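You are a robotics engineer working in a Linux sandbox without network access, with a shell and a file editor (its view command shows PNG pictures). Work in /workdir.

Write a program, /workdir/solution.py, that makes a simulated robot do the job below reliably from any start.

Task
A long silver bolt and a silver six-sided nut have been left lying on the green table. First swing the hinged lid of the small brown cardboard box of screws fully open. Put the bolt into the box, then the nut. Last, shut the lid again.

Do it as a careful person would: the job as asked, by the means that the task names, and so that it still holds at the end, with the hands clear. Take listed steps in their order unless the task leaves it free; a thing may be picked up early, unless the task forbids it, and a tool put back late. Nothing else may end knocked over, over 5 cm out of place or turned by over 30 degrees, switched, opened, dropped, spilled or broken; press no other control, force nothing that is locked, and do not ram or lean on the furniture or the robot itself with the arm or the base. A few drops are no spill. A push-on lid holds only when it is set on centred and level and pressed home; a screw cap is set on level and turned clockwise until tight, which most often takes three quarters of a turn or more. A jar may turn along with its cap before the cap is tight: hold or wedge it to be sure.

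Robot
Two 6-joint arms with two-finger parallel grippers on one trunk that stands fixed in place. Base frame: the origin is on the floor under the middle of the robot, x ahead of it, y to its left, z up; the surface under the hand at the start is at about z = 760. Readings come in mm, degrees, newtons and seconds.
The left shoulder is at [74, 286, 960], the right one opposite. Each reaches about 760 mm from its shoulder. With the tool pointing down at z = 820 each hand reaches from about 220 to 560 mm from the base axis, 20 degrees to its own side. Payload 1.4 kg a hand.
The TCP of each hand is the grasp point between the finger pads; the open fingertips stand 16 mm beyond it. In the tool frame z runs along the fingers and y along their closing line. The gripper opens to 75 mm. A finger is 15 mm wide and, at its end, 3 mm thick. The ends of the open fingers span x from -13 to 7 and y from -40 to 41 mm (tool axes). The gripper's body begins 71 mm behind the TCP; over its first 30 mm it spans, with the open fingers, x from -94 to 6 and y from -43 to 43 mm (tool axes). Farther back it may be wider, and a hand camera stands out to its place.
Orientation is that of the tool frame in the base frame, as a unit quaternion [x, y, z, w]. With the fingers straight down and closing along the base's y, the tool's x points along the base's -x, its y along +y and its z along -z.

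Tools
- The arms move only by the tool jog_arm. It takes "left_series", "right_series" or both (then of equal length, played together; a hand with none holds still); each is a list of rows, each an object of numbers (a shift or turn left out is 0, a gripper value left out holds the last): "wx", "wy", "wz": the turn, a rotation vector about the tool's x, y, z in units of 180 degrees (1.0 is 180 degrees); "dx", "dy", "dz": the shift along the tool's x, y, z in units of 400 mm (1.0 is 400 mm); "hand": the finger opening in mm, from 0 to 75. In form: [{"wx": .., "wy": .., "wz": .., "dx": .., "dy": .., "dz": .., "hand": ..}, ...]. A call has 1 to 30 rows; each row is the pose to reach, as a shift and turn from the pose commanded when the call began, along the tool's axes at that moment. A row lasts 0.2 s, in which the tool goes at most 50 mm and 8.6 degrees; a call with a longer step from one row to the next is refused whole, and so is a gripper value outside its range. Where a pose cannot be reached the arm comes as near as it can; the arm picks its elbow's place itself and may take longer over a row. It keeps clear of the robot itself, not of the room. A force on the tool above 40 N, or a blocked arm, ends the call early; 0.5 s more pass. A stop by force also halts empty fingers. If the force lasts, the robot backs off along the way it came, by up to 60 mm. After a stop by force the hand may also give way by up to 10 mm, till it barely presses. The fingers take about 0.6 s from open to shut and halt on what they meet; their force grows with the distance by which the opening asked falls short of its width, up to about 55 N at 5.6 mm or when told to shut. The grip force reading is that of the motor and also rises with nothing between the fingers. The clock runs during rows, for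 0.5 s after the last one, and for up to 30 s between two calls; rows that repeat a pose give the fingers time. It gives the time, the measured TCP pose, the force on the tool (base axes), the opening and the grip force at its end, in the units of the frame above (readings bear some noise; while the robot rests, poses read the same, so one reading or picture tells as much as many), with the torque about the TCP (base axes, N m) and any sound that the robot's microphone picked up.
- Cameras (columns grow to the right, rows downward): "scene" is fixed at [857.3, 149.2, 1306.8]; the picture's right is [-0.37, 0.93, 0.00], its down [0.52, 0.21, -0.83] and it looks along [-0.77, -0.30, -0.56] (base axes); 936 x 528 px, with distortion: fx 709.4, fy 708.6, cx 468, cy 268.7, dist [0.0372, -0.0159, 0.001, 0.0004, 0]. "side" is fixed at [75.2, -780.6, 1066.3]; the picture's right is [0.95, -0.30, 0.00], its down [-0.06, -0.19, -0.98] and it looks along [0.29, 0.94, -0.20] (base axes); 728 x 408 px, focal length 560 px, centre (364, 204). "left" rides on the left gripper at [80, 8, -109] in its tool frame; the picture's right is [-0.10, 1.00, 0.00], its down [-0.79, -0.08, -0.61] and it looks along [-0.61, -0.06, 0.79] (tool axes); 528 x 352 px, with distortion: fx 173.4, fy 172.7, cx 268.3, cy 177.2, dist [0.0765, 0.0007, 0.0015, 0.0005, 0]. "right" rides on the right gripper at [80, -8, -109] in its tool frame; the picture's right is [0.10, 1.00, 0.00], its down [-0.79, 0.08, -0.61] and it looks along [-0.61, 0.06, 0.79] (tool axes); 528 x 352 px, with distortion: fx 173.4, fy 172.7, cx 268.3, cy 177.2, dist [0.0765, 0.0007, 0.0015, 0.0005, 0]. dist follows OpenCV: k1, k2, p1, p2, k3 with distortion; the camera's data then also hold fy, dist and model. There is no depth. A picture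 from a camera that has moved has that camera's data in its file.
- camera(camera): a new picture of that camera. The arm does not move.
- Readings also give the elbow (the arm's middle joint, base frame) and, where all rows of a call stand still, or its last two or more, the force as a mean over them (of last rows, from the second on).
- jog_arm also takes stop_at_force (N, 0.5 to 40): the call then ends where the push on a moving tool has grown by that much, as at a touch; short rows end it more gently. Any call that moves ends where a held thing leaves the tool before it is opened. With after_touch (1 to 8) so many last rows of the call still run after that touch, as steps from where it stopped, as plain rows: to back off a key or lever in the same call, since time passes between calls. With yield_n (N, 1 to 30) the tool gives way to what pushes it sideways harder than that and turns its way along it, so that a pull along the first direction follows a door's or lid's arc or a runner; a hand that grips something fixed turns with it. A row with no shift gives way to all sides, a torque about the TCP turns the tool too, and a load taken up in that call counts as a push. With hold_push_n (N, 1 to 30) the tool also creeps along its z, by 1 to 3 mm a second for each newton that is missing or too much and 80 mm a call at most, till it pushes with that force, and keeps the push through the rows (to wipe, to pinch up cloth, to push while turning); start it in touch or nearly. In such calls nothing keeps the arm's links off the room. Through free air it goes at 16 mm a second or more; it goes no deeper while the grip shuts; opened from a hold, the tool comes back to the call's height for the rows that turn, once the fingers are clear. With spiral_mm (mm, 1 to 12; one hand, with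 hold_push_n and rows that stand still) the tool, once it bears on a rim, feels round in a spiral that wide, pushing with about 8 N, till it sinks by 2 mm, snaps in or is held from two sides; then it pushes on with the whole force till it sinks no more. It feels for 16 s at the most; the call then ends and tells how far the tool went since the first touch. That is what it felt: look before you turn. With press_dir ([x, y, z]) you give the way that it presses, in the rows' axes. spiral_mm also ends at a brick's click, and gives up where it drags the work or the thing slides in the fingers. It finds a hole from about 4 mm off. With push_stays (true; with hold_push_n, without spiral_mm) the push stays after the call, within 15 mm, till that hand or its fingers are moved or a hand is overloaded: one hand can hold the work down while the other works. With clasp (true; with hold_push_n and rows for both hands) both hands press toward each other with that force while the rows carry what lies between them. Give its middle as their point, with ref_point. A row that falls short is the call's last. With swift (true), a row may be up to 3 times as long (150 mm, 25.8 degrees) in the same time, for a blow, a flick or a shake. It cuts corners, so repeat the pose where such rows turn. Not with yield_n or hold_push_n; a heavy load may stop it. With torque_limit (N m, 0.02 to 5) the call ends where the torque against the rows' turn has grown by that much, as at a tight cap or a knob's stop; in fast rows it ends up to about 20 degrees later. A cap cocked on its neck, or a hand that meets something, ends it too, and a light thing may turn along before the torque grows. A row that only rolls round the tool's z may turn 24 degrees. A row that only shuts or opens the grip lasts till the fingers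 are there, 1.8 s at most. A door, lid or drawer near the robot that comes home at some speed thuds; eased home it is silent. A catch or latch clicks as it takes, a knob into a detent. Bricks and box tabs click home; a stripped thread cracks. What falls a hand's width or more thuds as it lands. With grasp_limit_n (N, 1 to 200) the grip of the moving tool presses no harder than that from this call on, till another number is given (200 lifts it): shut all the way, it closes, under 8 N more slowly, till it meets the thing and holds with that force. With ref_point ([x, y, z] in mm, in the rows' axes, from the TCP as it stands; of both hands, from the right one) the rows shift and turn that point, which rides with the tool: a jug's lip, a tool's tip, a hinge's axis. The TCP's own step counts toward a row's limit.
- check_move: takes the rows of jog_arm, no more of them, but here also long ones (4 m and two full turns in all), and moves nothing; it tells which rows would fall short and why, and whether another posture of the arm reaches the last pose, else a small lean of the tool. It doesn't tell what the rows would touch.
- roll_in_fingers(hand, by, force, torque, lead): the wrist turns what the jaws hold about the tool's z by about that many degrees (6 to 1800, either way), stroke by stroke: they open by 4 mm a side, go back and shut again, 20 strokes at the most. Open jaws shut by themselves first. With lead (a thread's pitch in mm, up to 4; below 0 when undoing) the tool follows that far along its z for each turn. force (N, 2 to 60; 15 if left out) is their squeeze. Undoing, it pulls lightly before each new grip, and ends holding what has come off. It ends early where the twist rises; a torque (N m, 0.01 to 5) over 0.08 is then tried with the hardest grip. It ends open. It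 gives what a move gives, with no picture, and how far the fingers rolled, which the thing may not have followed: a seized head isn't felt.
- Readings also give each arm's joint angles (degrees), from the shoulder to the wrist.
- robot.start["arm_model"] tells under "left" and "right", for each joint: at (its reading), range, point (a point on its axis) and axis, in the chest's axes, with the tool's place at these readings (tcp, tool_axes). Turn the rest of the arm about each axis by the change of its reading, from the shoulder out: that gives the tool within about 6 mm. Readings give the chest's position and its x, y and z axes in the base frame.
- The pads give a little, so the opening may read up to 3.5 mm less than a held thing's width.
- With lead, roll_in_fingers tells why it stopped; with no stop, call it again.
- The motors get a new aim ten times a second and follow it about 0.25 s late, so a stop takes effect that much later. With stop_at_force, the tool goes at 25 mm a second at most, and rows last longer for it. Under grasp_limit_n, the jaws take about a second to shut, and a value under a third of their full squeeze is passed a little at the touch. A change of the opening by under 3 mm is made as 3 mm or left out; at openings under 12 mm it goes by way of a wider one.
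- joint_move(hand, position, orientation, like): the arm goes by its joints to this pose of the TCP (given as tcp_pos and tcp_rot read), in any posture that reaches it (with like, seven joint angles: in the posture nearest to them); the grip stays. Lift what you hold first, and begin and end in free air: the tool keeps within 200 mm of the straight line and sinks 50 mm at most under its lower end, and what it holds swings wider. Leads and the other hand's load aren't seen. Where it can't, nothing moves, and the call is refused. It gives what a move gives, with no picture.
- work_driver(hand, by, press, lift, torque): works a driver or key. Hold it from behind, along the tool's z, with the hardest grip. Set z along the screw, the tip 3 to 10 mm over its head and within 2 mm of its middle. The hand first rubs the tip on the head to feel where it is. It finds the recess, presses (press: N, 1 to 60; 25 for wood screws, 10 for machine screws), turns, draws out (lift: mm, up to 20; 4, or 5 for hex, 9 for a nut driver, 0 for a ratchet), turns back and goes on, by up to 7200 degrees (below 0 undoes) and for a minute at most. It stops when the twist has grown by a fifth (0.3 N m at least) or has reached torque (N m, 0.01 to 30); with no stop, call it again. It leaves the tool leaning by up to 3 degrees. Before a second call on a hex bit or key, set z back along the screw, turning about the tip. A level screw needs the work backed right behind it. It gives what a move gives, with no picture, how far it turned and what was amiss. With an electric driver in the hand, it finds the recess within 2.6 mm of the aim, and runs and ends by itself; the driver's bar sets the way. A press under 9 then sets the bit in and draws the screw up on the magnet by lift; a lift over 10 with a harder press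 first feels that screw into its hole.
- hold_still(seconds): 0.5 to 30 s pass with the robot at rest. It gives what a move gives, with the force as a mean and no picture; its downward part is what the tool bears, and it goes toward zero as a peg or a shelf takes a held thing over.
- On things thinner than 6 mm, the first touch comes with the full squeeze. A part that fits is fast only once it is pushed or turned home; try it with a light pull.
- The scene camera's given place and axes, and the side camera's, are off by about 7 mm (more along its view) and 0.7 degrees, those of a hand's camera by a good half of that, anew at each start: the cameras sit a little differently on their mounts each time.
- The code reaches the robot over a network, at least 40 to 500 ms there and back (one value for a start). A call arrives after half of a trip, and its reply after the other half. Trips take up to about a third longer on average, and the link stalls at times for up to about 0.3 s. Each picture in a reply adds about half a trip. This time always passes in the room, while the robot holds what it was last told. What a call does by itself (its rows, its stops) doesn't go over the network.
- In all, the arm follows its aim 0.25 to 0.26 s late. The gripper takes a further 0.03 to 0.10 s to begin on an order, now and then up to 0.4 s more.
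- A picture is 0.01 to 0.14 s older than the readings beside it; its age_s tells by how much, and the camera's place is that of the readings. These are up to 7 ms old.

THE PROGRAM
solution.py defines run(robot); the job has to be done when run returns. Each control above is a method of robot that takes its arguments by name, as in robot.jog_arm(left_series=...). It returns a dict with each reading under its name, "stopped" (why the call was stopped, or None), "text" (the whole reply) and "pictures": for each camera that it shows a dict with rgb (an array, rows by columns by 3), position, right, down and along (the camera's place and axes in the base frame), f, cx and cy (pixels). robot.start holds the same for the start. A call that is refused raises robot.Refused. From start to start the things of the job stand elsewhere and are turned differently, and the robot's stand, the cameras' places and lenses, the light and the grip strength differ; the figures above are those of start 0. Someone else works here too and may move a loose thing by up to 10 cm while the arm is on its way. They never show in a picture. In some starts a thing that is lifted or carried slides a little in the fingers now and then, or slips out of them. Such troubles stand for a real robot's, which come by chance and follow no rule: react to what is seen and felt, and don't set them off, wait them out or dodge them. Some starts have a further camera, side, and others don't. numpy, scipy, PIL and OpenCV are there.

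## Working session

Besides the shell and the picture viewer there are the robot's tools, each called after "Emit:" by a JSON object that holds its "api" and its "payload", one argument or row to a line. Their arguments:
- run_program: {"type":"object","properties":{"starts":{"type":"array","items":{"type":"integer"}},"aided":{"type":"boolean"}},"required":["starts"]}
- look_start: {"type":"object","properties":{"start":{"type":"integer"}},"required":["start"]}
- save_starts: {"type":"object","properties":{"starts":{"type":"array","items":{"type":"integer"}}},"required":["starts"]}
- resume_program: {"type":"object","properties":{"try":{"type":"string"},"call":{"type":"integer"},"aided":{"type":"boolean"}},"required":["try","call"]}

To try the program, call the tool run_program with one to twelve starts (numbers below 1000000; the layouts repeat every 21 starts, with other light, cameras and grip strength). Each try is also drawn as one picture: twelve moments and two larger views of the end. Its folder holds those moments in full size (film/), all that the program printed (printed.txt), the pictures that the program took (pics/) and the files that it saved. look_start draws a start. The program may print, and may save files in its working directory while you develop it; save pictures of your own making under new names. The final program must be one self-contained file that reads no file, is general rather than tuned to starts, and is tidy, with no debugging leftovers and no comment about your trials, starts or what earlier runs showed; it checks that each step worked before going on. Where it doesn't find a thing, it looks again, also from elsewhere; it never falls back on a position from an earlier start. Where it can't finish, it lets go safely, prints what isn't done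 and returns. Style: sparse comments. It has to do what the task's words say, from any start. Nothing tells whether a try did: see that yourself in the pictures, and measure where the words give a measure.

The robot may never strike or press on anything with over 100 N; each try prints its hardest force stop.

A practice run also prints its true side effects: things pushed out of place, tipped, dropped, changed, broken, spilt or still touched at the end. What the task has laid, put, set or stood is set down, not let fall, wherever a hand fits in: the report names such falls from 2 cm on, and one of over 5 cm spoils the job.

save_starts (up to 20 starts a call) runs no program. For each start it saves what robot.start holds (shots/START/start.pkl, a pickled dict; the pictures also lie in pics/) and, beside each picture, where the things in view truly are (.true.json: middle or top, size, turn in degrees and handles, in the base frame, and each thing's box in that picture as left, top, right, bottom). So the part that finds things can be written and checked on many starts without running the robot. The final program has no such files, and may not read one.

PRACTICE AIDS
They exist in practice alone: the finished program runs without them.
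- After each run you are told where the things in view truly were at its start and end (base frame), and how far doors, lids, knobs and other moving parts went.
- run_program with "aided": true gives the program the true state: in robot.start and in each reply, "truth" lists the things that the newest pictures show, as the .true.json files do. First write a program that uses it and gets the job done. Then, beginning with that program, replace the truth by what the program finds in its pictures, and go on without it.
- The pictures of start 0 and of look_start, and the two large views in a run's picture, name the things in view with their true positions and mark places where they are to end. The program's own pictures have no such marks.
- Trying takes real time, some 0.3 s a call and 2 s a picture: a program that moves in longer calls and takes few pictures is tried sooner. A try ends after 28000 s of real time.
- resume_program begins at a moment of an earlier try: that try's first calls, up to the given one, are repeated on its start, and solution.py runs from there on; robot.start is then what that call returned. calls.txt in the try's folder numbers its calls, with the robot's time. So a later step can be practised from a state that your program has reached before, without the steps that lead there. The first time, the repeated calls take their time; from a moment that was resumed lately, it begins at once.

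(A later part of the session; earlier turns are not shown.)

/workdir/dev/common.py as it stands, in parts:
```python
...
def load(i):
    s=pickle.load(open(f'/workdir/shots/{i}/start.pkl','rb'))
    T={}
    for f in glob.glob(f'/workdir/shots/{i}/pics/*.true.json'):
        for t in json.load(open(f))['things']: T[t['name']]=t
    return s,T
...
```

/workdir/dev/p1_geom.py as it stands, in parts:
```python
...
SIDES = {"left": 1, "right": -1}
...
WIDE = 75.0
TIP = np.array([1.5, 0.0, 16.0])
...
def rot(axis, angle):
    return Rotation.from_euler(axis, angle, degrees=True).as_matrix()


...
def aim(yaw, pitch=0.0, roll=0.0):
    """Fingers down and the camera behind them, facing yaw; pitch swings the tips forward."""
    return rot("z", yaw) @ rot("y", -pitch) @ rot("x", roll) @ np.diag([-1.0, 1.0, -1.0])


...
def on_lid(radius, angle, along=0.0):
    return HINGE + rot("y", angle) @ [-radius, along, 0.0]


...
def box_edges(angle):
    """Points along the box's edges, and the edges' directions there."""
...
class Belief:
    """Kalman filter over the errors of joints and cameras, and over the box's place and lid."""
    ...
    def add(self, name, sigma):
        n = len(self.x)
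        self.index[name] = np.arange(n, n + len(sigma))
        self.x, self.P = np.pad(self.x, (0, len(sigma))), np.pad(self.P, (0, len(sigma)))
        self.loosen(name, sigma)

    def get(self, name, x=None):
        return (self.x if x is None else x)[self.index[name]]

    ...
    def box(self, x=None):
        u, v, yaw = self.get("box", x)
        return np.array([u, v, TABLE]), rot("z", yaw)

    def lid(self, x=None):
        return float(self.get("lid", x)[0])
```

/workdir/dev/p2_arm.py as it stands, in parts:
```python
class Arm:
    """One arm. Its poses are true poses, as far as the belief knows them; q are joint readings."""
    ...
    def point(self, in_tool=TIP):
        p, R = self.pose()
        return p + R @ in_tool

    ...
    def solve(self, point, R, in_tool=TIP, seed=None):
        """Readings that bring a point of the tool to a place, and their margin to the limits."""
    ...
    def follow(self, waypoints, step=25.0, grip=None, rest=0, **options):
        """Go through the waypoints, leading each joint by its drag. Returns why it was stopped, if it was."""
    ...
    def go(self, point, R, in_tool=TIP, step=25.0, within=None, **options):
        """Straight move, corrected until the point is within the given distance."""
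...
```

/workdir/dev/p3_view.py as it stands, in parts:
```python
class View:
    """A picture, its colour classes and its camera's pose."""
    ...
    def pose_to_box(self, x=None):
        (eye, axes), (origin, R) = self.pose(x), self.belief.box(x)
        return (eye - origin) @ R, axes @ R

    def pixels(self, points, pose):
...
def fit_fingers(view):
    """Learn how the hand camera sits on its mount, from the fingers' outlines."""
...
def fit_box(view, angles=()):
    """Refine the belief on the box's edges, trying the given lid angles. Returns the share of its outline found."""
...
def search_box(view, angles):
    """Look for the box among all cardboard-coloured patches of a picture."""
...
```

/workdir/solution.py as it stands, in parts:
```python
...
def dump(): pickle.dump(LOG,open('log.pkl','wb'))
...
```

```bash
cd /workdir/dev; wc -l p1_geom.py p2_arm.py p3_view.py; cat p1_geom.py p2_arm.py
```

```text
  224 p1_geom.py
  124 p2_arm.py
  240 p3_view.py
  588 total
"""Open the box of screws, put the bolt and then the nut into it, and shut it.

Lengths are in mm, angles in degrees. The box's frame has its origin under the middle of
the box, x from the tab toward the hinge and y along the hinge.
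"""
import cv2
import numpy as np
from scipy.ndimage import distance_transform_edt, map_coordinates
from scipy.spatial.transform import Rotation

TABLE = 760.0
UP = np.array([0.0, 0.0, 1.0])
SIDES = {"left": 1, "right": -1}

BOX = np.array([36.0, 56.0, 50.0])  # half depth, half length, height
HINGE = np.array([BOX[0], 0.0, BOX[2]])
TAB_REACH, TAB_HALF, CARD = 44.0, 12.0, 1.2
LID_OPEN = 115.0

WIDE = 75.0
TIP = np.array([1.5, 0.0, 16.0])
# A finger's outline as its hand camera sees it; y counts outward from the pad.
FINGER_OUTLINE = np.array([[9.0, 15.6, -36.8], [9.0, 6.4, -14.3], [8.4, 1.2, 16.9],
                           [3.1, 0.0, 16.0], [-6.0, 0.0, 15.4], [-37.9, 1.2, -21.5]])
# Slices through a finger: z, front x, thickness. Its back is at x = 7.
FINGER_SLICES = [(16, -4, 2), (6, -13, 3), (-4, -22, 5), (-14, -32, 7), (-24, -41, 11),
                 (-34, -52, 16), (-44, -72, 21), (-52, -96, 26), (-64, -96, 28)]
# Blocks of the hand above the fingers: lowest and highest corner.
HAND_BLOCKS = [((-94, -46, -88), (8, 46, -62)), ((-90, -30, -115), (-10, 30, -88)),
               ((-76, -32, -200), (-12, 32, -115))]


class Stuck(Exception):
    """A step could not be done."""


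def rot(axis, angle):
    return Rotation.from_euler(axis, angle, degrees=True).as_matrix()


def turn(vector):
    return Rotation.from_rotvec(vector, degrees=True).as_matrix()


def turn_of(matrix):
    return Rotation.from_matrix(matrix).as_rotvec(degrees=True)


def aim(yaw, pitch=0.0, roll=0.0):
    """Fingers down and the camera behind them, facing yaw; pitch swings the tips forward."""
    return rot("z", yaw) @ rot("y", -pitch) @ rot("x", roll) @ np.diag([-1.0, 1.0, -1.0])


def norm(v):
    return np.linalg.norm(v, axis=-1)


def ramp(x, zero, one):
    return np.clip((x - zero) / (one - zero), 0, 1)


def wrap(angle, period=360.0):
    return (angle + period / 2) % period - period / 2


def sample(image, u):
    if image.ndim == 3:
        return np.stack([sample(image[..., c], u) for c in range(3)], -1)
    return map_coordinates(image, [u[..., 1], u[..., 0]], order=1, mode="nearest")


def on_lid(radius, angle, along=0.0):
    return HINGE + rot("y", angle) @ [-radius, along, 0.0]


def box_quads(angle):
    """Four walls, the floor, the lid and its tab."""
    a, b, h = BOX
    foot = np.array([[-a, -b], [a, -b], [a, b], [-a, b]])
    tab = np.array([[-TAB_REACH, -TAB_HALF], [-a, -TAB_HALF], [-a, TAB_HALF], [-TAB_REACH, TAB_HALF]])
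    quads = [[[*p, 0], [*q, 0], [*q, h], [*p, h]] for p, q in zip(foot, np.roll(foot, -1, 0))]
    quads.append(np.c_[foot, np.zeros(4)])
    quads += [(np.c_[flap, np.full(4, h + CARD)] - HINGE) @ rot("y", angle).T + HINGE for flap in (foot, tab)]
    return np.array(quads, float)


def box_edges(angle):
    """Points along the box's edges, and the edges' directions there."""
    quads = box_quads(angle)
    lid, tab = quads[5:]
    ends = [(wall[0], wall[k]) for wall in quads[:4] for k in (1, 3)]
    outline = [*lid, tab[2], tab[3], tab[0], tab[1], lid[0]]
    ends += zip(outline, outline[1:])
    if angle > 6:
        ends += [(quads[i, 3], quads[i, 2]) for i in (0, 2, 3)]
    points, directions = [], []
    for a, b in ends:
        length = norm(b - a)
        steps = np.linspace(2.5, length - 2.5, max(2, int(length / 3.5)))
        points += [a + s * (b - a) / length for s in steps]
        directions += [(b - a) / length] * len(steps)
    return np.array(points), np.array(directions)


def first_hit(quads, eye, points):
    """The share of the way from eye to each point at which a quad is met."""
    corner = quads[:, 0]
    e1, e2 = quads[:, 1] - corner, quads[:, 3] - corner
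    normal, ray = np.cross(e1, e2), points - eye
    t = ((corner - eye) * normal).sum(1) / (ray @ normal.T + 1e-9)
    hit = eye + t[..., None] * ray[:, None] - corner
    a, b = ((hit * e).sum(-1) / (e * e).sum(1) for e in (e1, e2))
    return np.where((t > 0) & (abs(a - 0.5) <= 0.5) & (abs(b - 0.5) <= 0.5), t, np.inf).min(1)


def block_corners(low, high):
    return np.array([[x, y, z] for x in (low[0], high[0]) for y in (low[1], high[1]) for z in (low[2], high[2])], float)


class Chain:
    """Kinematics of one arm, for one posture or a stack of them."""

    def __init__(self, model, chest, chest_axes):
        self.used = [i for i, axis in enumerate(model["axis"]) if np.any(axis)]
        axes = Rotation.from_matrix(np.transpose(chest_axes)).as_matrix()
        self.axis = np.array(model["axis"])[self.used] @ axes.T
        self.axis /= norm(self.axis)[:, None]
        self.point = np.array(model["point"])[self.used] @ axes.T + chest
        self.home = np.array(model["at"])[self.used]
        self.limits = np.array(model["range"])[self.used].T
        self.tcp = axes @ model["tcp"] + chest
        self.tool = axes @ Rotation.from_matrix(np.transpose(model["tool_axes"])).as_matrix()
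        self.skew = np.array([np.cross(np.eye(3), a) for a in self.axis])

    def joints(self, q):
        angle = np.radians(q - self.home)[..., None, None]
        turns = np.eye(3) + np.sin(angle) * self.skew + (1 - np.cos(angle)) * (self.skew @ self.skew)
        R = np.broadcast_to(np.eye(3), q.shape[:-1] + (3, 3))
        shift, axes, points = 0.0, [], []
        for j in range(6):
            axes.append(R @ self.axis[j])
            points.append(R @ self.point[j] + shift)
            R = R @ turns[..., j, :, :]
            shift = points[-1] - R @ self.point[j]
        return R @ self.tcp + shift, R @ self.tool, axes, points

    def forward(self, q):
        return self.joints(q)[:2]

    def inverse(self, p, R, seed):
        """Joint angles for a pose, and how far they stay from their limits (below 0: out of reach)."""
        q = np.array(np.broadcast_to(seed, np.shape(p)[:-1] + (6,)), float)
        for _ in range(16):
            at, axes_at, axes, points = self.joints(q)
            axes, points = np.stack(axes, -2), np.stack(points, -2)
            Jt = np.concatenate([np.radians(np.cross(axes, at[..., None, :] - points)), axes], -1)
            twist = turn_of((R @ axes_at.swapaxes(-1, -2)).reshape(-1, 3, 3)).reshape(at.shape)
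            error = np.concatenate([p - at, twist], -1)
            if norm(error).max() < 0.02:
                break
            step = np.linalg.solve(Jt @ Jt.swapaxes(-1, -2) + 0.002 * np.eye(6), Jt @ error[..., None])[..., 0]
            q += step / np.maximum(1, abs(step).max(-1, keepdims=True) / 30)
        margin = np.minimum(q - self.limits[0], self.limits[1] - q).min(-1)
        return q, np.where(norm(error) < 0.5, margin, -99.0)


class Belief:
    """Kalman filter over the errors of joints and cameras, and over the box's place and lid."""

    def __init__(self):
        self.x, self.P, self.index = np.zeros(0), np.zeros((0, 0)), {}

    def add(self, name, sigma):
        n = len(self.x)
        self.index[name] = np.arange(n, n + len(sigma))
        self.x, self.P = np.pad(self.x, (0, len(sigma))), np.pad(self.P, (0, len(sigma)))
        self.loosen(name, sigma)

    def get(self, name, x=None):
        return (self.x if x is None else x)[self.index[name]]

    def loosen(self, name, sigma, keep=1.0):
        i = self.index[name]
        self.x[i] *= keep
        self.P[i] *= keep
        self.P[:, i] *= keep
        self.P[i, i] += np.square(sigma)

    def reset(self, name, value, sigma):
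        self.loosen(name, sigma, keep=0.0)
        self.x[self.index[name]] = value

    def fit(self, names, match, reaches, start=None):
        """Match a model to a picture, searching less far each round.

        match(x, reach) gives a function for the misses in pixels, and their weights.
        Returns the new state and covariance, without adopting them.
        """
        i = np.concatenate([self.index[name] for name in names])
        prior = np.linalg.inv(self.P[np.ix_(i, i)])
        x = (self.x if start is None else start).copy()
        nudges = 0.01 * np.eye(len(x))[i]
        for reach in reaches:
            miss, weight = match(x, reach)
            for _ in range(3):
                r = miss(x)
                J = np.array([miss(x + nudge) - r for nudge in nudges]) / 0.01
                w = weight / (1 + (4 * r / reach) ** 2) ** 2
                information = prior + (J * w) @ J.T
                x[i] -= np.linalg.solve(information, J @ (w * r) + prior @ (x - self.x)[i])
        gain = self.P[:, i] @ prior
        shrink = self.P[np.ix_(i, i)] - np.linalg.inv(information)
        P = self.P - gain @ shrink @ gain.T
        return self.x + gain @ (x - self.x)[i], (P + P.T) / 2

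    def surprise(self, x):
        return float((x - self.x) @ np.linalg.solve(self.P, x - self.x))

    def box(self, x=None):
        u, v, yaw = self.get("box", x)
        return np.array([u, v, TABLE]), rot("z", yaw)

    def lid(self, x=None):
        return float(self.get("lid", x)[0])


class Arm:
    """One arm. Its poses are true poses, as far as the belief knows them; q are joint readings."""

    DRAG = np.array([0.12, 0.72, 0.42, 0.38, 0.3, 0.4])  # how far friction holds each joint back
    PLAY = np.array([0.2, 0.3, 0.35, 0.6, 0.5, 0.7])

    def __init__(self, robot, side, belief):
        self.robot, self.side, self.sign, self.belief = robot, side, SIDES[side], belief
        start = robot.start
        self.chain = Chain(start["arm_model"][side], np.array(start["chest position"]), start["chest axes"])
        picture = start["pictures"][side]
        tool = Rotation.from_quat(start[side + "_tcp_rot"]).as_matrix()
        self.eye = np.array([80.0, 7.5 * self.sign, -109.0])
        self.eye_axes = View.axes_of(picture) @ tool
        belief.add(side + " joints", [1.5, 1.5, 1.5, 2.2, 2.0, 2.2])
        belief.add(side + " play", self.PLAY)
        belief.add(side + " camera", [3.5, 3.5, 3.5, 0.45, 0.45, 0.45])
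        self.read(start)
        self.command, self.heading, self.grip = self.q.copy(), np.zeros(6), self.opening

    def read(self, reply):
        self.q = np.array(reply[self.side + "_joint angles"])[self.chain.used]
        self.opening = reply[self.side + "_grip_width"]
        self.force = np.array(reply[self.side + "_contact_force"])

    def offset(self, x=None):
        return self.belief.get(self.side + " joints", x) + self.belief.get(self.side + " play", x)

    def pose(self, q=None, x=None):
        return self.chain.forward((self.q if q is None else np.asarray(q)) + self.offset(x))

    def point(self, in_tool=TIP):
        p, R = self.pose()
        return p + R @ in_tool

    def mount(self, x=None):
        error = self.belief.get(self.side + " camera", x)
        return self.eye + error[:3], self.eye_axes @ turn(error[3:]).T

    def solve(self, point, R, in_tool=TIP, seed=None):
        """Readings that bring a point of the tool to a place, and their margin to the limits."""
        p = point - R @ in_tool
        if seed is None:
            toward = p - self.chain.point[0]
            azimuth = np.degrees(np.arctan2(toward[..., 1], toward[..., 0]))
            facing = np.degrees(np.arctan2(-R[..., 1, 0], -R[..., 0, 0]))
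            seed = np.zeros(p.shape[:-1] + (6,)) + [0, 35, 90, 55, 90, 0]
            seed[..., 0] = azimuth * np.sign(self.chain.axis[0, 2])
            seed[..., 5] = wrap(facing - azimuth) * self.sign
        q, _ = self.chain.inverse(p, R, seed)
        reached = norm(self.chain.forward(q)[0] - p) < 1
        q = q - self.offset()
        margin = np.minimum(q - self.chain.limits[0], self.chain.limits[1] - q).min(-1)
        return q, np.where(reached, margin, -99.0)

    def line(self, point, R, in_tool=TIP, start=None):
        """Readings along a straight way, or None where it is out of reach."""
        start = self.q if start is None else start
        p0, R0 = self.pose(start)
        p0, twist = p0 + R0 @ in_tool, turn_of(R @ R0.T)
        n = int(max(norm(point - p0) / 15, norm(twist) / 8)) + 1
        share = np.arange(1, n + 1)[:, None] / n
        q, margin = self.solve(p0 + share * (point - p0), turn(share * twist) @ R0, in_tool, start)
        return q if margin.min() > 0 else None

    def between(self, waypoints, step):
        rows, last = [], self.q
        for q in waypoints:
            p, R = self.chain.forward(np.linspace(last, q, 5))
            length = norm(np.diff(p, axis=0)).max() * 4
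            angle = norm(turn_of(R[1:] @ R[:-1].swapaxes(1, 2))).max() * 4
            rows += list(np.linspace(last, q, int(max(length / step, angle / 5)) + 2)[1:])
            last = q
        return rows

    def follow(self, waypoints, step=25.0, grip=None, rest=0, **options):
        """Go through the waypoints, leading each joint by its drag. Returns why it was stopped, if it was."""
        self.grip = self.grip if grip is None else float(grip)
        rows = self.between(waypoints, step)
        rows += rows[-1:] * rest
        for first in range(0, len(rows), 30):
            lead, last, commands = self.command - self.q, self.q.copy(), []
            for q in rows[first:first + 30]:
                moving = abs(q - last) > 0.12
                heading = np.where(moving, np.sign(q - last), self.heading)
                lead = np.where(heading != self.heading, heading * self.DRAG, lead)
                last, self.heading = np.where(moving, q, last), heading
                commands.append(last + lead)
            stopped = self.send(np.array(commands), options)
            if stopped:
                return stopped
        return None

    def send(self, commands, options):
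        p0, R0 = self.chain.forward(self.command)
        p, R = self.chain.forward(commands)
        values = np.c_[(p - p0) @ R0 / 400, turn_of(R0.T @ R) / 180]
        rows = [dict(zip(("dx", "dy", "dz", "wx", "wy", "wz"), v.tolist()), hand=self.grip) for v in values]
        before = self.q
        reply = self.robot.jog_arm(**{self.side + "_series": rows}, **options)
        self.read(reply)
        self.command = commands[-1]
        if reply["stopped"] or abs(self.command - self.q).max() > 3.5:
            self.command, self.heading = self.q.copy(), np.zeros(6)
        keep = np.exp(-(norm(self.q - before) + 0.5) / 60)
        self.belief.loosen(self.side + " play", self.PLAY * np.sqrt(1 - keep ** 2), keep)
        return reply["stopped"]

    def set_grip(self, opening, **options):
        self.grip = float(opening)
        return self.send(np.array([self.command] * 3), options)

    def go(self, point, R, in_tool=TIP, step=25.0, within=None, **options):
        """Straight move, corrected until the point is within the given distance."""
        for _ in range(4):
            way = self.line(point, R, in_tool)
            if way is None:
                raise Stuck("a pose is out of reach")
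            stopped = self.follow(way, step, **options)
            if stopped or within is None or norm(self.point(in_tool) - point) < within:
                return stopped
        return None
```

```bash
cd /workdir/dev; cat p3_view.py common.py t3.py; ls /workdir /workdir/runs
```

```text
class View:
    """A picture, its colour classes and its camera's pose."""

    def __init__(self, name, picture, belief, arm=None):
        self.name, self.belief, self.arm = name, belief, arm
        self.rgb = picture["rgb"].astype(np.float32)
        self.given = np.array(picture["position"], float), self.axes_of(picture)
        self.focal = np.array([picture["f"], picture.get("fy", picture["f"])])
        self.centre = np.array([picture["cx"], picture["cy"]])
        self.dist = np.array(picture.get("dist", np.zeros(5)), float)
        self.smooth = cv2.GaussianBlur(self.rgb, (0, 0), 0.8)
        r, g, b = np.moveaxis(self.smooth + 4, 2, 0)
        self.brown = ramp(1 - b / g, 0.09, 0.15) * ramp(b / g, 0.42, 0.52) * ramp(r / g, 0.9, 0.99) * ramp(r / g, 1.55, 1.42)
        self.green = ramp(g / np.maximum(r, b), 1.04, 1.12)
        self.hidden = np.zeros(g.shape, np.float32)
        self.unknowns = [name + " camera"]
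        if arm:
            self.q, self.opening = arm.q, arm.opening
            self.unknowns += [name + " joints", name + " play"]
            self.mask_hand()
        elif self.unknowns[0] not in belief.index:
            belief.add(self.unknowns[0], [7, 7, 7, 0.6, 0.6, 0.6])

    @staticmethod
    def axes_of(picture):
        return Rotation.from_matrix([picture["right"], picture["down"], picture["along"]]).as_matrix()

    def pose(self, x=None):
        if self.arm:
            (p, R), (eye, axes) = self.arm.pose(self.q, x), self.arm.mount(x)
            return p + R @ eye, axes @ R.T
        error = self.belief.get(self.name + " camera", x)
        return self.given[0] + error[:3], self.given[1] @ turn(error[3:]).T

    def pose_to_box(self, x=None):
        (eye, axes), (origin, R) = self.pose(x), self.belief.box(x)
        return (eye - origin) @ R, axes @ R

    def pixels(self, points, pose):
        local = (points - pose[0]) @ pose[1].T
        depth = np.maximum(local[..., 2], 0.2 * norm(local) + 1e-6)
        x, y = local[..., 0] / depth, local[..., 1] / depth
        k1, k2, p1, p2, _ = self.dist
        r2 = x * x + y * y
        radial = 1 + np.minimum(r2, 4) * (k1 + k2 * np.minimum(r2, 4))
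        bent = [x * radial + 2 * p1 * x * y + p2 * (r2 + 2 * x * x), y * radial + p1 * (r2 + 2 * y * y) + 2 * p2 * x * y]
        return np.stack(bent, -1) * self.focal + self.centre

    def ground(self, pixel, height):
        """Where the ray through a pixel meets the plane at this height over the table."""
        flat = cv2.undistortPoints(((pixel - self.centre) / self.focal).reshape(1, 1, 2), np.eye(3), self.dist)
        eye, axes = self.pose()
        ray = np.append(flat, 1) @ axes
        return eye + ray * (TABLE + height - eye[2]) / min(ray[2], -1e-3)

    def visible(self, u):
        inside = (u > 3).all(-1) & (u < np.array(self.green.shape[::-1]) - 4).all(-1)
        return inside & (sample(self.hidden, u) < 0.5)

    def fill(self, shapes, pose):
        mask = np.zeros(self.green.shape, np.uint8)
        for shape in shapes:
            corners = np.rint(np.clip(self.pixels(shape, pose), -2000, 2000) * 16).astype(np.int32)
            cv2.fillConvexPoly(mask, cv2.convexHull(corners), 1, shift=4)
        return mask

    def mask_hand(self, spare=4):
        shapes = [block_corners(*block) for block in HAND_BLOCKS]
        for side in (1, -1):
            rings = [[[x, side * (self.opening / 2 + y), z] for x in (front, 8) for y in (0, thick)]
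                     for z, front, thick in FINGER_SLICES]
            shapes += [np.array(a + b) for a, b in zip(rings, rings[1:])]
        mask = self.fill(shapes, self.arm.mount())
        self.hidden = cv2.dilate(mask, np.ones((2 * spare + 1,) * 2, np.uint8)).astype(np.float32)

    def box_mask(self, x=None, angle=None):
        quads = box_quads(self.belief.lid(x) if angle is None else angle)
        return self.fill(np.concatenate([quads, (quads + np.roll(quads, 1, 1)) / 2], 1), self.pose_to_box(x))

    def normals(self, points, directions, pose):
        u = self.pixels(points, pose)
        along = self.pixels(points + 0.05 * directions, pose) - u
        return u, along[:, ::-1] * [-1, 1] / (norm(along)[:, None] + 1e-9)


def find_edges(u, normal, reach, contrast):
    """Search along each normal for the strongest edge; gives its pixel and its strength.

    contrast(inner, before, after, outer) gives the size of the step and how far it is of the right kind.
    """
    steps = np.arange(-reach, reach + 0.1, 0.5)
    line = u[:, None] + steps[:, None] * normal[:, None]
    size, kind = contrast(*(line + d * normal[:, None] for d in (-2.5, -0.7, 0.7, 2.5)))
    score = size * kind * np.exp(-0.3 * (steps / reach) ** 2)
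    rows, window = np.arange(len(u)), np.arange(-2, 3)
    best = np.clip(score.argmax(1), 2, len(steps) - 3)
    near = size[rows[:, None], best[:, None] + window] ** 3 + 1e-9
    offset = steps[best] + 0.5 * (near @ window) / near.sum(1)
    return u + offset[:, None] * normal, score[rows, best]


def fit_fingers(view):
    """Learn how the hand camera sits on its mount, from the fingers' outlines."""
    arm, belief = view.arm, view.belief
    points, directions = [], []
    for side in (1, -1):
        outline = FINGER_OUTLINE * [1, side, 1] + [0, side * view.opening / 2, 0]
        for a, b, n in zip(outline, outline[1:], (9, 12, 2, 2, 12)):
            points += [a + (i + 0.5) / n * (b - a) for i in range(n)]
            directions += [side * (b - a) / norm(b - a)] * n
    points, directions = np.array(points), np.array(directions)
    dark = ramp(view.smooth[..., 1], 140, 110)
    finger = (1 - view.green) * (1 - view.brown) * dark
    chroma = view.smooth @ np.float32([-0.5, 1, -0.5])

    def contrast(inner, before, after, outer):
        size = np.maximum(sample(chroma, after) - sample(chroma, before), 0)
        return size, sample(finger, inner) * sample(view.green * dark, outer)

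    def match(x, reach):
        u, normal = view.normals(points, directions, arm.mount(x))
        found, score = find_edges(u, normal, reach, contrast)
        return lambda x: ((view.pixels(points, arm.mount(x)) - found) * normal).sum(1), ramp(score, 1, 3)

    name = arm.side + " camera"
    i = belief.index[name][:3]
    shifts = np.mgrid[-12:13:1.5, -12:13:1.5, -12:13:1.5].reshape(3, -1).T
    normal = view.normals(points, directions, arm.mount())[1]
    u = view.pixels(points - shifts[:, None], arm.mount())
    score = (sample(finger, u - 1.5 * normal) - sample(finger, u + 1.5 * normal)).sum(1)
    score -= 0.3 * (shifts @ np.linalg.inv(belief.P[np.ix_(i, i)]) * shifts).sum(1)
    start = belief.x.copy()
    start[i] += shifts[score.argmax()]
    x, P = belief.fit([name], match, (3, 2, 2), start)
    miss, weight = match(x, 2)
    good = (weight * (abs(miss(x)) < 0.8)).mean()
    if good > 0.2:
        belief.x, belief.P = x, P
        view.mask_hand()
    return good


def match_box(view, x, reach):
    belief = view.belief
    angle, pose = belief.lid(x), view.pose_to_box(x)
    quads, eye = box_quads(angle), pose[0]
    points, directions = box_edges(angle)
    shown = first_hit(quads, eye, points) > 1 - 2.5 / norm(points - eye)
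    points, directions = points[shown], directions[shown]
    u, normal = view.normals(points, directions, pose)
    across = np.cross(directions, points - eye)
    across *= (2 * np.sign(((view.pixels(points + across / 500, pose) - u) * normal).sum(1)) / norm(across))[:, None]
    ahead, behind = (np.isfinite(first_hit(quads, eye, points + d)) for d in (across, -across))
    normal[ahead & ~behind] *= -1
    outline = ahead != behind
    lid = points[:, 2] > BOX[2] + 0.1

    def contrast(inner, before, after, outer):
        size = norm(np.sqrt(sample(view.rgb, after)) - np.sqrt(sample(view.rgb, before)))
        beyond = sample(view.brown, outer)
        return size, sample(view.brown, inner) * np.where(outline[:, None], 1 - beyond, beyond)

    found, score = find_edges(u, normal, reach, contrast)
    shown = view.visible(found)

    def miss(x):
        swung = (points - HINGE) @ rot("y", belief.lid(x) - angle).T + HINGE
        moved = np.where(lid[:, None], swung, points)
        return ((view.pixels(moved, view.pose_to_box(x)) - found) * normal).sum(1)

    return miss, ramp(score, 0.4, 1.2) * shown * np.where(outline, 1, 0.5), outline & shown


def cover(view, mask, reach):
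    """The shift in pixels at which a mask covers the most cardboard, and how much that is."""
    left, top, w, h = cv2.boundingRect(mask)
    if w == 0:
        return np.zeros(2), 0.0
    gain = np.pad((1.4 * view.brown - 0.4 - 0.6 * view.green) * (1 - view.hidden), reach)
    sums = cv2.matchTemplate(gain[top:top + h + 2 * reach, left:left + w + 2 * reach],
                             mask[top:top + h, left:left + w].astype(np.float32), cv2.TM_CCORR)
    _, best, _, where = cv2.minMaxLoc(sums)
    return np.array(where, float) - reach, best


def fit_box(view, angles=()):
    """Refine the belief on the box's edges, trying the given lid angles. Returns the share of its outline found."""
    belief = view.belief
    names = view.unknowns + ["box", "lid"]
    middle = np.array([0, 0, BOX[2] / 2])
    i = np.concatenate([belief.index[name] for name in names])
    at = view.pixels(middle, view.pose_to_box())
    J = np.array([view.pixels(middle, view.pose_to_box(belief.x + 0.01 * e)) - at for e in np.eye(len(belief.x))[i]]) / 0.01
    reach = int(np.clip(4 + 3 * np.sqrt(np.diag(J.T @ belief.P[np.ix_(i, i)] @ J).max()), 6, 60))
    tried = [(*cover(view, view.box_mask(angle=a), reach), a) for a in angles or [belief.lid()]]
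    shift, _, angle = max(tried, key=lambda t: t[1])
    if angles:
        belief.reset("lid", angle, 8.0)

    def match_middle(x, reach):
        return lambda x: view.pixels(middle, view.pose_to_box(x)) - at - shift, np.full(2, 0.2)

    start, _ = belief.fit(names, match_middle, [1e3])
    x, P = belief.fit(names, lambda x, reach: match_box(view, x, reach)[:2], (9, 7, 5, 3, 2, 2), start)
    miss, weight, outline = match_box(view, x, 2)
    good = ((abs(miss(x)) < 1) & (weight > 0.3))[outline].sum() / max(outline.sum(), 50)
    view.last = x, good, belief.surprise(x)
    if good > 0.6 and belief.surprise(x) < 60:
        belief.x, belief.P = x, P
        return good
    return 0.0


def search_box(view, angles):
    """Look for the box among all cardboard-coloured patches of a picture."""
    belief = view.belief
    saved = belief.x.copy(), belief.P.copy()
    patches = cv2.morphologyEx((view.brown * (1 - view.hidden) > 0.5).astype(np.uint8), cv2.MORPH_OPEN, np.ones((3, 3), np.uint8))
    _, _, stats, centres = cv2.connectedComponentsWithStats(patches)
    options = []
    for area, centre in zip(stats[1:, cv2.CC_STAT_AREA], centres[1:]):
        spot = view.ground(centre, 35)
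        size = area * (norm(spot - view.pose()[0]) / view.focal[0]) ** 2
        if size < 2000 or not (180 < spot[0] < 720 and abs(spot[1]) < 520):
            continue
        for yaw in range(-180, 180, 15):
            for angle in angles:
                belief.reset("box", [*spot[:2], yaw], [30, 30, 10])
                mask = view.box_mask(angle=angle)
                covered = cover(view, mask, 20)[1]
                options.append((covered / max(mask.sum(), area) - abs(yaw) / 1e4, spot, yaw, angle))
    for _, spot, yaw, angle in sorted(options, key=lambda o: -o[0])[:4]:
        belief.reset("box", [*spot[:2], yaw], [30, 30, 10])
        belief.reset("lid", angle, 8.0 if len(angles) > 1 else 1.0)
        if fit_box(view):
            return True
    belief.x, belief.P = saved
    return False
import pickle, json, glob, numpy as np, cv2
def load(i):
    s=pickle.load(open(f'/workdir/shots/{i}/start.pkl','rb'))
    T={}
    for f in glob.glob(f'/workdir/shots/{i}/pics/*.true.json'):
        for t in json.load(open(f))['things']: T[t['name']]=t
    return s,T
def proj(p,X):
    X=np.atleast_2d(np.asarray(X,float))-p['position']
    x=X@p['right']/(X@p['along']); y=X@p['down']/(X@p['along'])
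    k=np.asarray(p.get('dist',[0]*5),float); r2=x*x+y*y
    d=1+k[0]*r2+k[1]*r2*r2+k[4]*r2**3
    xd=x*d+2*k[2]*x*y+k[3]*(r2+2*x*x); yd=y*d+k[2]*(r2+2*y*y)+2*k[3]*x*y
    return np.c_[p['f']*xd+p['cx'],p.get('fy',p['f'])*yd+p['cy']]
def crop(p,X,mm,size=450):
    u=proj(p,X)[0]; r=mm*p['f']/((np.asarray(X)-p['position'])@p['along'])
    s=size/(2*r)
    M=np.array([[s,0,size/2-s*u[0]],[0,s,size/2-s*u[1]]])
    return cv2.warpAffine(p['rgb'][:,:,::-1].copy(),M,(size,size),flags=cv2.INTER_CUBIC)
def grid(ims,n):
    ims=list(ims)
    while len(ims)%n: ims.append(np.zeros_like(ims[0]))
    return np.vstack([np.hstack(ims[r:r+n]) for r in range(0,len(ims),n)])
from common import *
import time
for f in('p1_geom','p2_arm','p3_view'): exec(open(f+'.py').read())
np.set_printoptions(precision=1,suppress=True,linewidth=200)
class Rb: pass
for i in range(40):
    s,T=load(i); rb=Rb(); rb.start=s; t=time.time()
    B=Belief(); B.add('box',[1,1,1]); B.add('lid',[1]); arms={k:Arm(rb,k,B) for k in SIDES}
    V={k:View(k,p,B,arms.get(k)) for k,p in s['pictures'].items()}
    gf=[fit_fingers(V[k]) for k in SIDES]
    ok=search_box(V['scene'],[0]); e0=B.get('box')-[*T['box of screws']['centre'][:2],0]
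    g=[fit_box(V[k]) for k in('side','left','right')]
    print(i,np.array(gf)*10,ok,e0,np.array([V[k].last[1] for k in V])*10,np.array([V[k].last[2] for k in V]),B.get('box')-[*T['box of screws']['centre'][:2],0],B.get('lid'),'%.1f'%(time.time()-t))
/workdir:
dev
pics
runs
shots
solution.py
start0

/workdir/runs:
003_start0
004_start0
004_start11
004_start12
004_start2
```

View /workdir/start0/pics/000_scene.png

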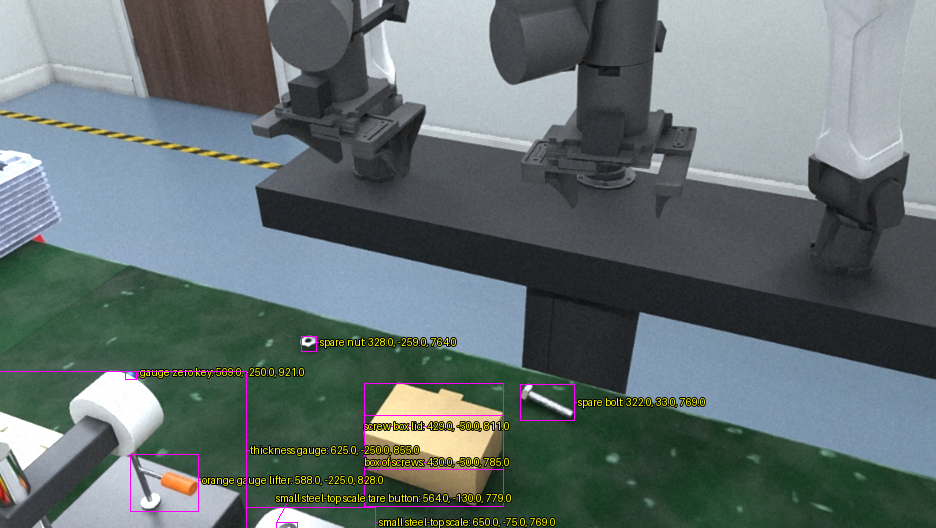

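```bash
cd /workdir/dev; cat > lay.py <<'E'
from common import *
for i in range(21):
    s,T=load(i)
    b=T['box of screws']; 
    print(i,[ (n[:9],[int(v) for v in (t.get('centre') or t.get('top'))[:2]],int(t.get('turn',t.get('yaw',0)) or 0)) for n,t in T.items() if 'button' not in n and 'key' not in n])
print(T)
E
python lay.py
```

```text
0 [('screw box', [429, -50], 0), ('spare bol', [322, 33], 78), ('spare nut', [328, -259], -26), ('box of sc', [430, -50], -90), ('orange ga', [588, -225], 0), ('thickness', [625, -250], -90), ('small ste', [650, -75], -90)]
1 [('screw box', [429, 50], 0), ('spare bol', [479, 240], 57), ('spare nut', [349, -95], -154), ('box of sc', [430, 50], -90), ('orange ga', [588, -125], 0), ('thickness', [625, -150], -90), ('small ste', [650, 25], -90), ('lot card', [585, 510], -97)]
2 [('screw box', [479, 50], 0), ('spare bol', [388, 259], -40), ('spare nut', [427, -144], 170), ('box of sc', [480, 50], -90), ('orange ga', [638, -125], 0)]
3 [('screw box', [429, -50], 0), ('spare bol', [382, 127], 163), ('spare nut', [438, -221], 167), ('box of sc', [430, -50], -90), ('orange ga', [588, -225], 0), ('thickness', [625, -250], -90), ('small ste', [650, -75], -90), ('tester po', [687, -378], 0)]
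4 [('screw box', [429, 0], 0), ('spare bol', [350, 129], -12), ('spare nut', [426, -118], 21), ('box of sc', [430, 0], -90), ('orange ga', [588, -175], 0), ('thickness', [625, -200], -90), ('small ste', [650, -25], -90)]
5 [('screw box', [429, 50], 0), ('spare bol', [405, 154], -53), ('box of sc', [430, 50], -90), ('spare nut', [330, -108], -55), ('orange ga', [588, -125], 0), ('thickness', [625, -150], -90), ('small ste', [650, 25], -90)]
6 [('screw box', [429, 0], 0), ('spare bol', [511, 43], -77), ('spare nut', [467, -284], -41), ('box of sc', [430, 0], -90), ('orange ga', [588, -175], 0), ('thickness', [625, -200], -90), ('small ste', [650, -25], -90)]
7 [('screw box', [429, -50], 0), ('spare bol', [322, 43], 61), ('spare nut', [318, -245], -174), ('box of sc', [430, -50], -90), ('orange ga', [588, -225], 0), ('thickness', [625, -250], -90), ('small ste', [650, -75], -90)]
8 [('screw box', [429, 50], 0), ('spare bol', [495, 170], 61), ('box of sc', [430, 50], -90), ('spare nut', [318, 3], 146), ('orange ga', [588, -125], 0), ('thickness', [625, -150], -90)]
9 [('screw box', [429, 0], 0), ('spare bol', [467, 89], -159), ('spare nut', [404, -161], -101), ('box of sc', [430, 0], -90), ('orange ga', [588, -175], 0), ('thickness', [625, -200], -90)]
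10 [('screw box', [429, 0], 0), ('spare bol', [340, 130], 171), ('spare nut', [385, -242], 25), ('box of sc', [430, 0], -90), ('orange ga', [588, -175], 0), ('thickness', [625, -200], -90)]
11 [('screw box', [479, 0], 0), ('spare bol', [492, 219], 41), ('box of sc', [480, 0], -90), ('spare nut', [553, -113], -91), ('orange ga', [638, -175], 0), ('thickness', [675, -200], -90)]
12 [('screw box', [379, -50], 0), ('spare bol', [443, 107], -153), ('spare nut', [452, -131], 129), ('box of sc', [380, -50], -90), ('orange ga', [538, -225], 0), ('thickness', [575, -250], -90), ('small ste', [600, -75], -90), ('blue test', [614, -461], 0)]
13 [('screw box', [429, 50], 0), ('spare bol', [401, 211], 156), ('spare nut', [491, -133], 2), ('box of sc', [430, 50], -90), ('orange ga', [588, -125], 0), ('thickness', [625, -150], -90), ('small ste', [650, 25], -90)]
14 [('screw box', [429, 0], 0), ('spare bol', [327, 64], 8), ('spare nut', [370, -107], 66), ('box of sc', [430, 0], -90), ('orange ga', [588, -175], 0), ('thickness', [625, -200], -90), ('small ste', [650, -25], -90)]
15 [('screw box', [429, -50], 0), ('spare bol', [330, 71], -143), ('spare nut', [381, -232], -47), ('box of sc', [430, -50], -90), ('orange ga', [588, -225], 0), ('thickness', [625, -250], -90), ('small ste', [650, -75], -90)]
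16 [('screw box', [479, -50], 0), ('spare bol', [448, 67], -66), ('spare nut', [399, -212], -152), ('box of sc', [480, -50], -90), ('orange ga', [638, -225], 0), ('thickness', [675, -250], -90)]
17 [('screw box', [429, -50], 0), ('spare bol', [366, 47], -3), ('box of sc', [430, -50], -90), ('spare nut', [390, -339], 9), ('orange ga', [588, -225], 0), ('thickness', [625, -250], -90), ('small ste', [650, -75], -90)]
18 [('screw box', [429, 0], 0), ('spare bol', [314, 111], 122), ('box of sc', [430, 0], -90), ('spare nut', [434, -83], -67), ('orange ga', [588, -175], 0), ('thickness', [625, -200], -90), ('small ste', [650, -25], -90)]
19 [('screw box', [429, 0], 0), ('spare bol', [324, 136], -3), ('box of sc', [430, 0], -90), ('spare nut', [412, -113], 121), ('orange ga', [588, -175], 0), ('small ste', [650, -25], -90), ('thickness', [625, -200], -90)]
20 [('screw box', [429, -50], 0), ('spare bol', [401, 61], -38), ('box of sc', [430, -50], -90), ('spare nut', [293, -242], 146), ('orange ga', [588, -225], 0), ('thickness', [625, -250], -90), ('small ste', [650, -75], -90)]
{'screw box lid': {'name': 'screw box lid', 'centre': [429.0, -50.0, 811.0], 'handles': [[390.0, -50.0, 811.0]], 'moves': 'turns', 'axis': [0.0, 1.0, 0.0], 'pivot': [466.0, -50.0, 810.0], 'now': -0.0, 'shut_open': [0.0, 115.0], 'box': [204, 166, 261, 194]}, 'spare bolt': {'name': 'spare bolt', 'centre': [401.0, 61.0, 769.0], 'size': [58.0, 20.0, 17.0], 'yaw': -38.0, 'tilt': 0, 'foot_top_z': [760.0, 777.0], 'box': [274, 143, 293, 164]}, 'box of screws': {'name': 'box of screws', 'centre': [430.0, -50.0, 785.0], 'size': [112.0, 72.0, 50.0], 'yaw': -90.0, 'tilt': 0, 'foot_top_z': [760.0, 810.0], 'box': [205, 154, 262, 189]}, 'spare nut': {'name': 'spare nut', 'centre': [293.0, -242.0, 764.0], 'size': [19.0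, 16.0, 8.0], 'yaw': 146.0, 'tilt': 0, 'foot_top_z': [760.0, 768.0], 'box': [115, 118, 129, 129]}, 'gauge zero key': {'name': 'gauge zero key', 'centre': [569.0, -250.0, 921.0], 'handles': [[565.0, -250.0, 921.0]], 'moves': 'slides', 'axis': [1.0, 0.0, 0.0], 'now': -0.0, 'shut_open': [0.0, 2.0]}, 'orange gauge lifter': {'name': 'orange gauge lifter', 'centre': [588.0, -225.0, 828.0], 'handles': [[588.0, -208.0, 835.0]], 'moves': 'slides', 'axis': [0.0, 0.0, 1.0], 'now': -0.0, 'shut_open': [0.0, 20.0]}, 'small steel-top scale tare button': {'name': 'small steel-top scale tare button', 'centre': [564.0, -130.0, 779.0], 'handles': [[564.0, -130.0, 781.0]], 'moves': 'slides', 'axis': [0.0, 0.0, -1.0], 'now': -0.0, 'shut_open': [0.0, 2.0]}, 'thickness gauge': {'name': 'thickness gauge', 'centre': [625.0, -250.0, 855.0], 'size': [130.0, 150.0, 190.0], 'yaw': -90.0, 'tilt': 0, 'foot_top_z': [760.0, 950.0], 'box': [152, 207, 181, 300]}, 'small steel-top scale': {'name': 'small steel-top scale', 'centre': [650.0, -75.0, 769.0], 'size': [170.0, 220.0, 18.0], 'yaw': -90.0, 'tilt': 0, 'foot_top_z': [760.0, 778.0], 'box': [226, 200, 276, 245]}}
```

```bash
cd /workdir/dev; cat > dbg.py <<'E'

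import pickle, time
np.set_printoptions(precision=1, suppress=True, linewidth=200)
LOG = []
def show(view, tag):
    im = cv2.resize(view.rgb[:, :, ::-1].astype(np.uint8), None, fx=2, fy=2, interpolation=cv2.INTER_CUBIC)
    pts, _ = box_edges(view.belief.lid())
    for u in view.pixels(pts, view.pose_to_box()):
        if abs(u).max() < 3000: cv2.circle(im, (int(u[0] * 2 + 1), int(u[1] * 2 + 1)), 1, (0, 0, 255), -1)
    cv2.imwrite("dbg_%03d_%s_%s.jpg" % (len(LOG), view.name, tag), im)
E
cat > e3.py <<'E'

def run(robot):
    B = Belief(); B.add('box', [1, 1, 1]); B.add('lid', [1])
    arms = {k: Arm(robot, k, B) for k in SIDES}
    V = {k: View(k, p, B, arms.get(k)) for k, p in robot.start['pictures'].items()}
    print([fit_fingers(V[k]) for k in SIDES], search_box(V['scene'], [0]), [fit_box(V[k]) for k in V if k != 'scene'])
    def look(name, tag, angles=(), fingers=False):
        r = robot.camera(camera=name); v = View(name, r['pictures'][name], B, arms.get(name))
        g = fit_fingers(v) if fingers else 0
        ok = fit_box(v, angles)
        T = {t['name']: t for t in r.get('truth', [])}
        print(tag, name, 'fing %.2f fit %.2f %.2f %.0f' % (g, ok, v.last[1], v.last[2]), B.get('box'), B.get('lid'), 'true', T.get('box of screws', {}).get('centre'), T.get('screw box lid', {}).get('now'))
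        LOG.append(dict(tag=tag, name=name, pic=r['pictures'][name], x=B.x.copy(), P=B.P.copy(), index=dict(B.index), q={k: a.q for k, a in arms.items()}, w={k: a.opening for k, a in arms.items()}, truth=T))
        show(v, tag)
        return v
    def world(p): o, R = B.box(); return o + np.asarray(p, float) @ R.T
    side = 'left' if B.get('box')[1] > -20 else 'right'
    arm = arms[side]; other = arms['right' if side == 'left' else 'left']
    q, m = other.solve(np.array([300, 340 * other.sign, 990.]), aim(0)); print('park', q, m); other.follow([q], 40)
    print(other.q - q)
    look(other.side, 'park', fingers=True)
    R = B.box()[1] @ rot('y', -55) @ aim(-90 * arm.sign)
    hook = TIP + [0, -arm.sign * WIDE / 2, 0]
    if (R @ hook)[2] > (R @ TIP)[2]: hook[1] *= -1
    print('hook', hook)
    q, m = arm.solve(world([-75, 0, 130]), R, hook); print('above', q, m); arm.follow([q], 40); print(arm.q - q)
    look(side, 'above', fingers=True)
    arm.go(world([-60, 0, 36]), R, hook, within=2); print(arm.point(hook) - world([-60, 0, 36]))
    look(side, 'pre', fingers=True)
    arm.go(world([-50, 0, 36]), R, hook, step=10, within=1.5); print(arm.point(hook) - world([-50, 0, 36]))
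    look(side, 'pre2')
    arm.go(world([-37, 0, 38]), R, hook, step=6); print(arm.point(hook) - world([-37, 0, 38]))
    look(side, 'in'); look('side', 'in')
    angles = (0, 15, 30, 45, 60, 75, 90, 105, 115)
    for seg in ([(73, 0), (73, 10), (72, 20)], [(68, 35), (66, 50)], [(66, 65), (66, 80)], [(66, 95)], [(66, 105)], [(66, 115)]):
        pts = world([on_lid(r, a) for r, a in seg])
        q, m = arm.solve(pts, np.array([R] * len(pts)), hook, arm.q)
        print(seg, m, arm.follow(q, 10), arm.point(hook) - pts[-1], arm.force)
        look('scene', 'a%d' % seg[-1][1], angles); look('side', 'a%d' % seg[-1][1]); look(side, 'a%d' % seg[-1][1])
    arm.go(world([-20, 0, 150]), R, hook)
    look('scene', 'open', angles); look(side, 'open')
    for i, (p, yaw) in enumerate([([-10, 0, 110], -90 * arm.sign), ([-10, 0, 75], -90 * arm.sign), ([-30, 0, 110], -30 * arm.sign)]):
        arm.go(world(p), aim(yaw), grip=20)
        look(side, 'inside%d' % i, fingers=True)
    robot.hold_still(seconds=5); look('scene', 'later', angles)
    pickle.dump([robot.start] + LOG, open('log.pkl', 'wb'))
E
cat p1_geom.py p2_arm.py p3_view.py dbg.py e3.py > ../solution.py
```

```text
(no output)
```

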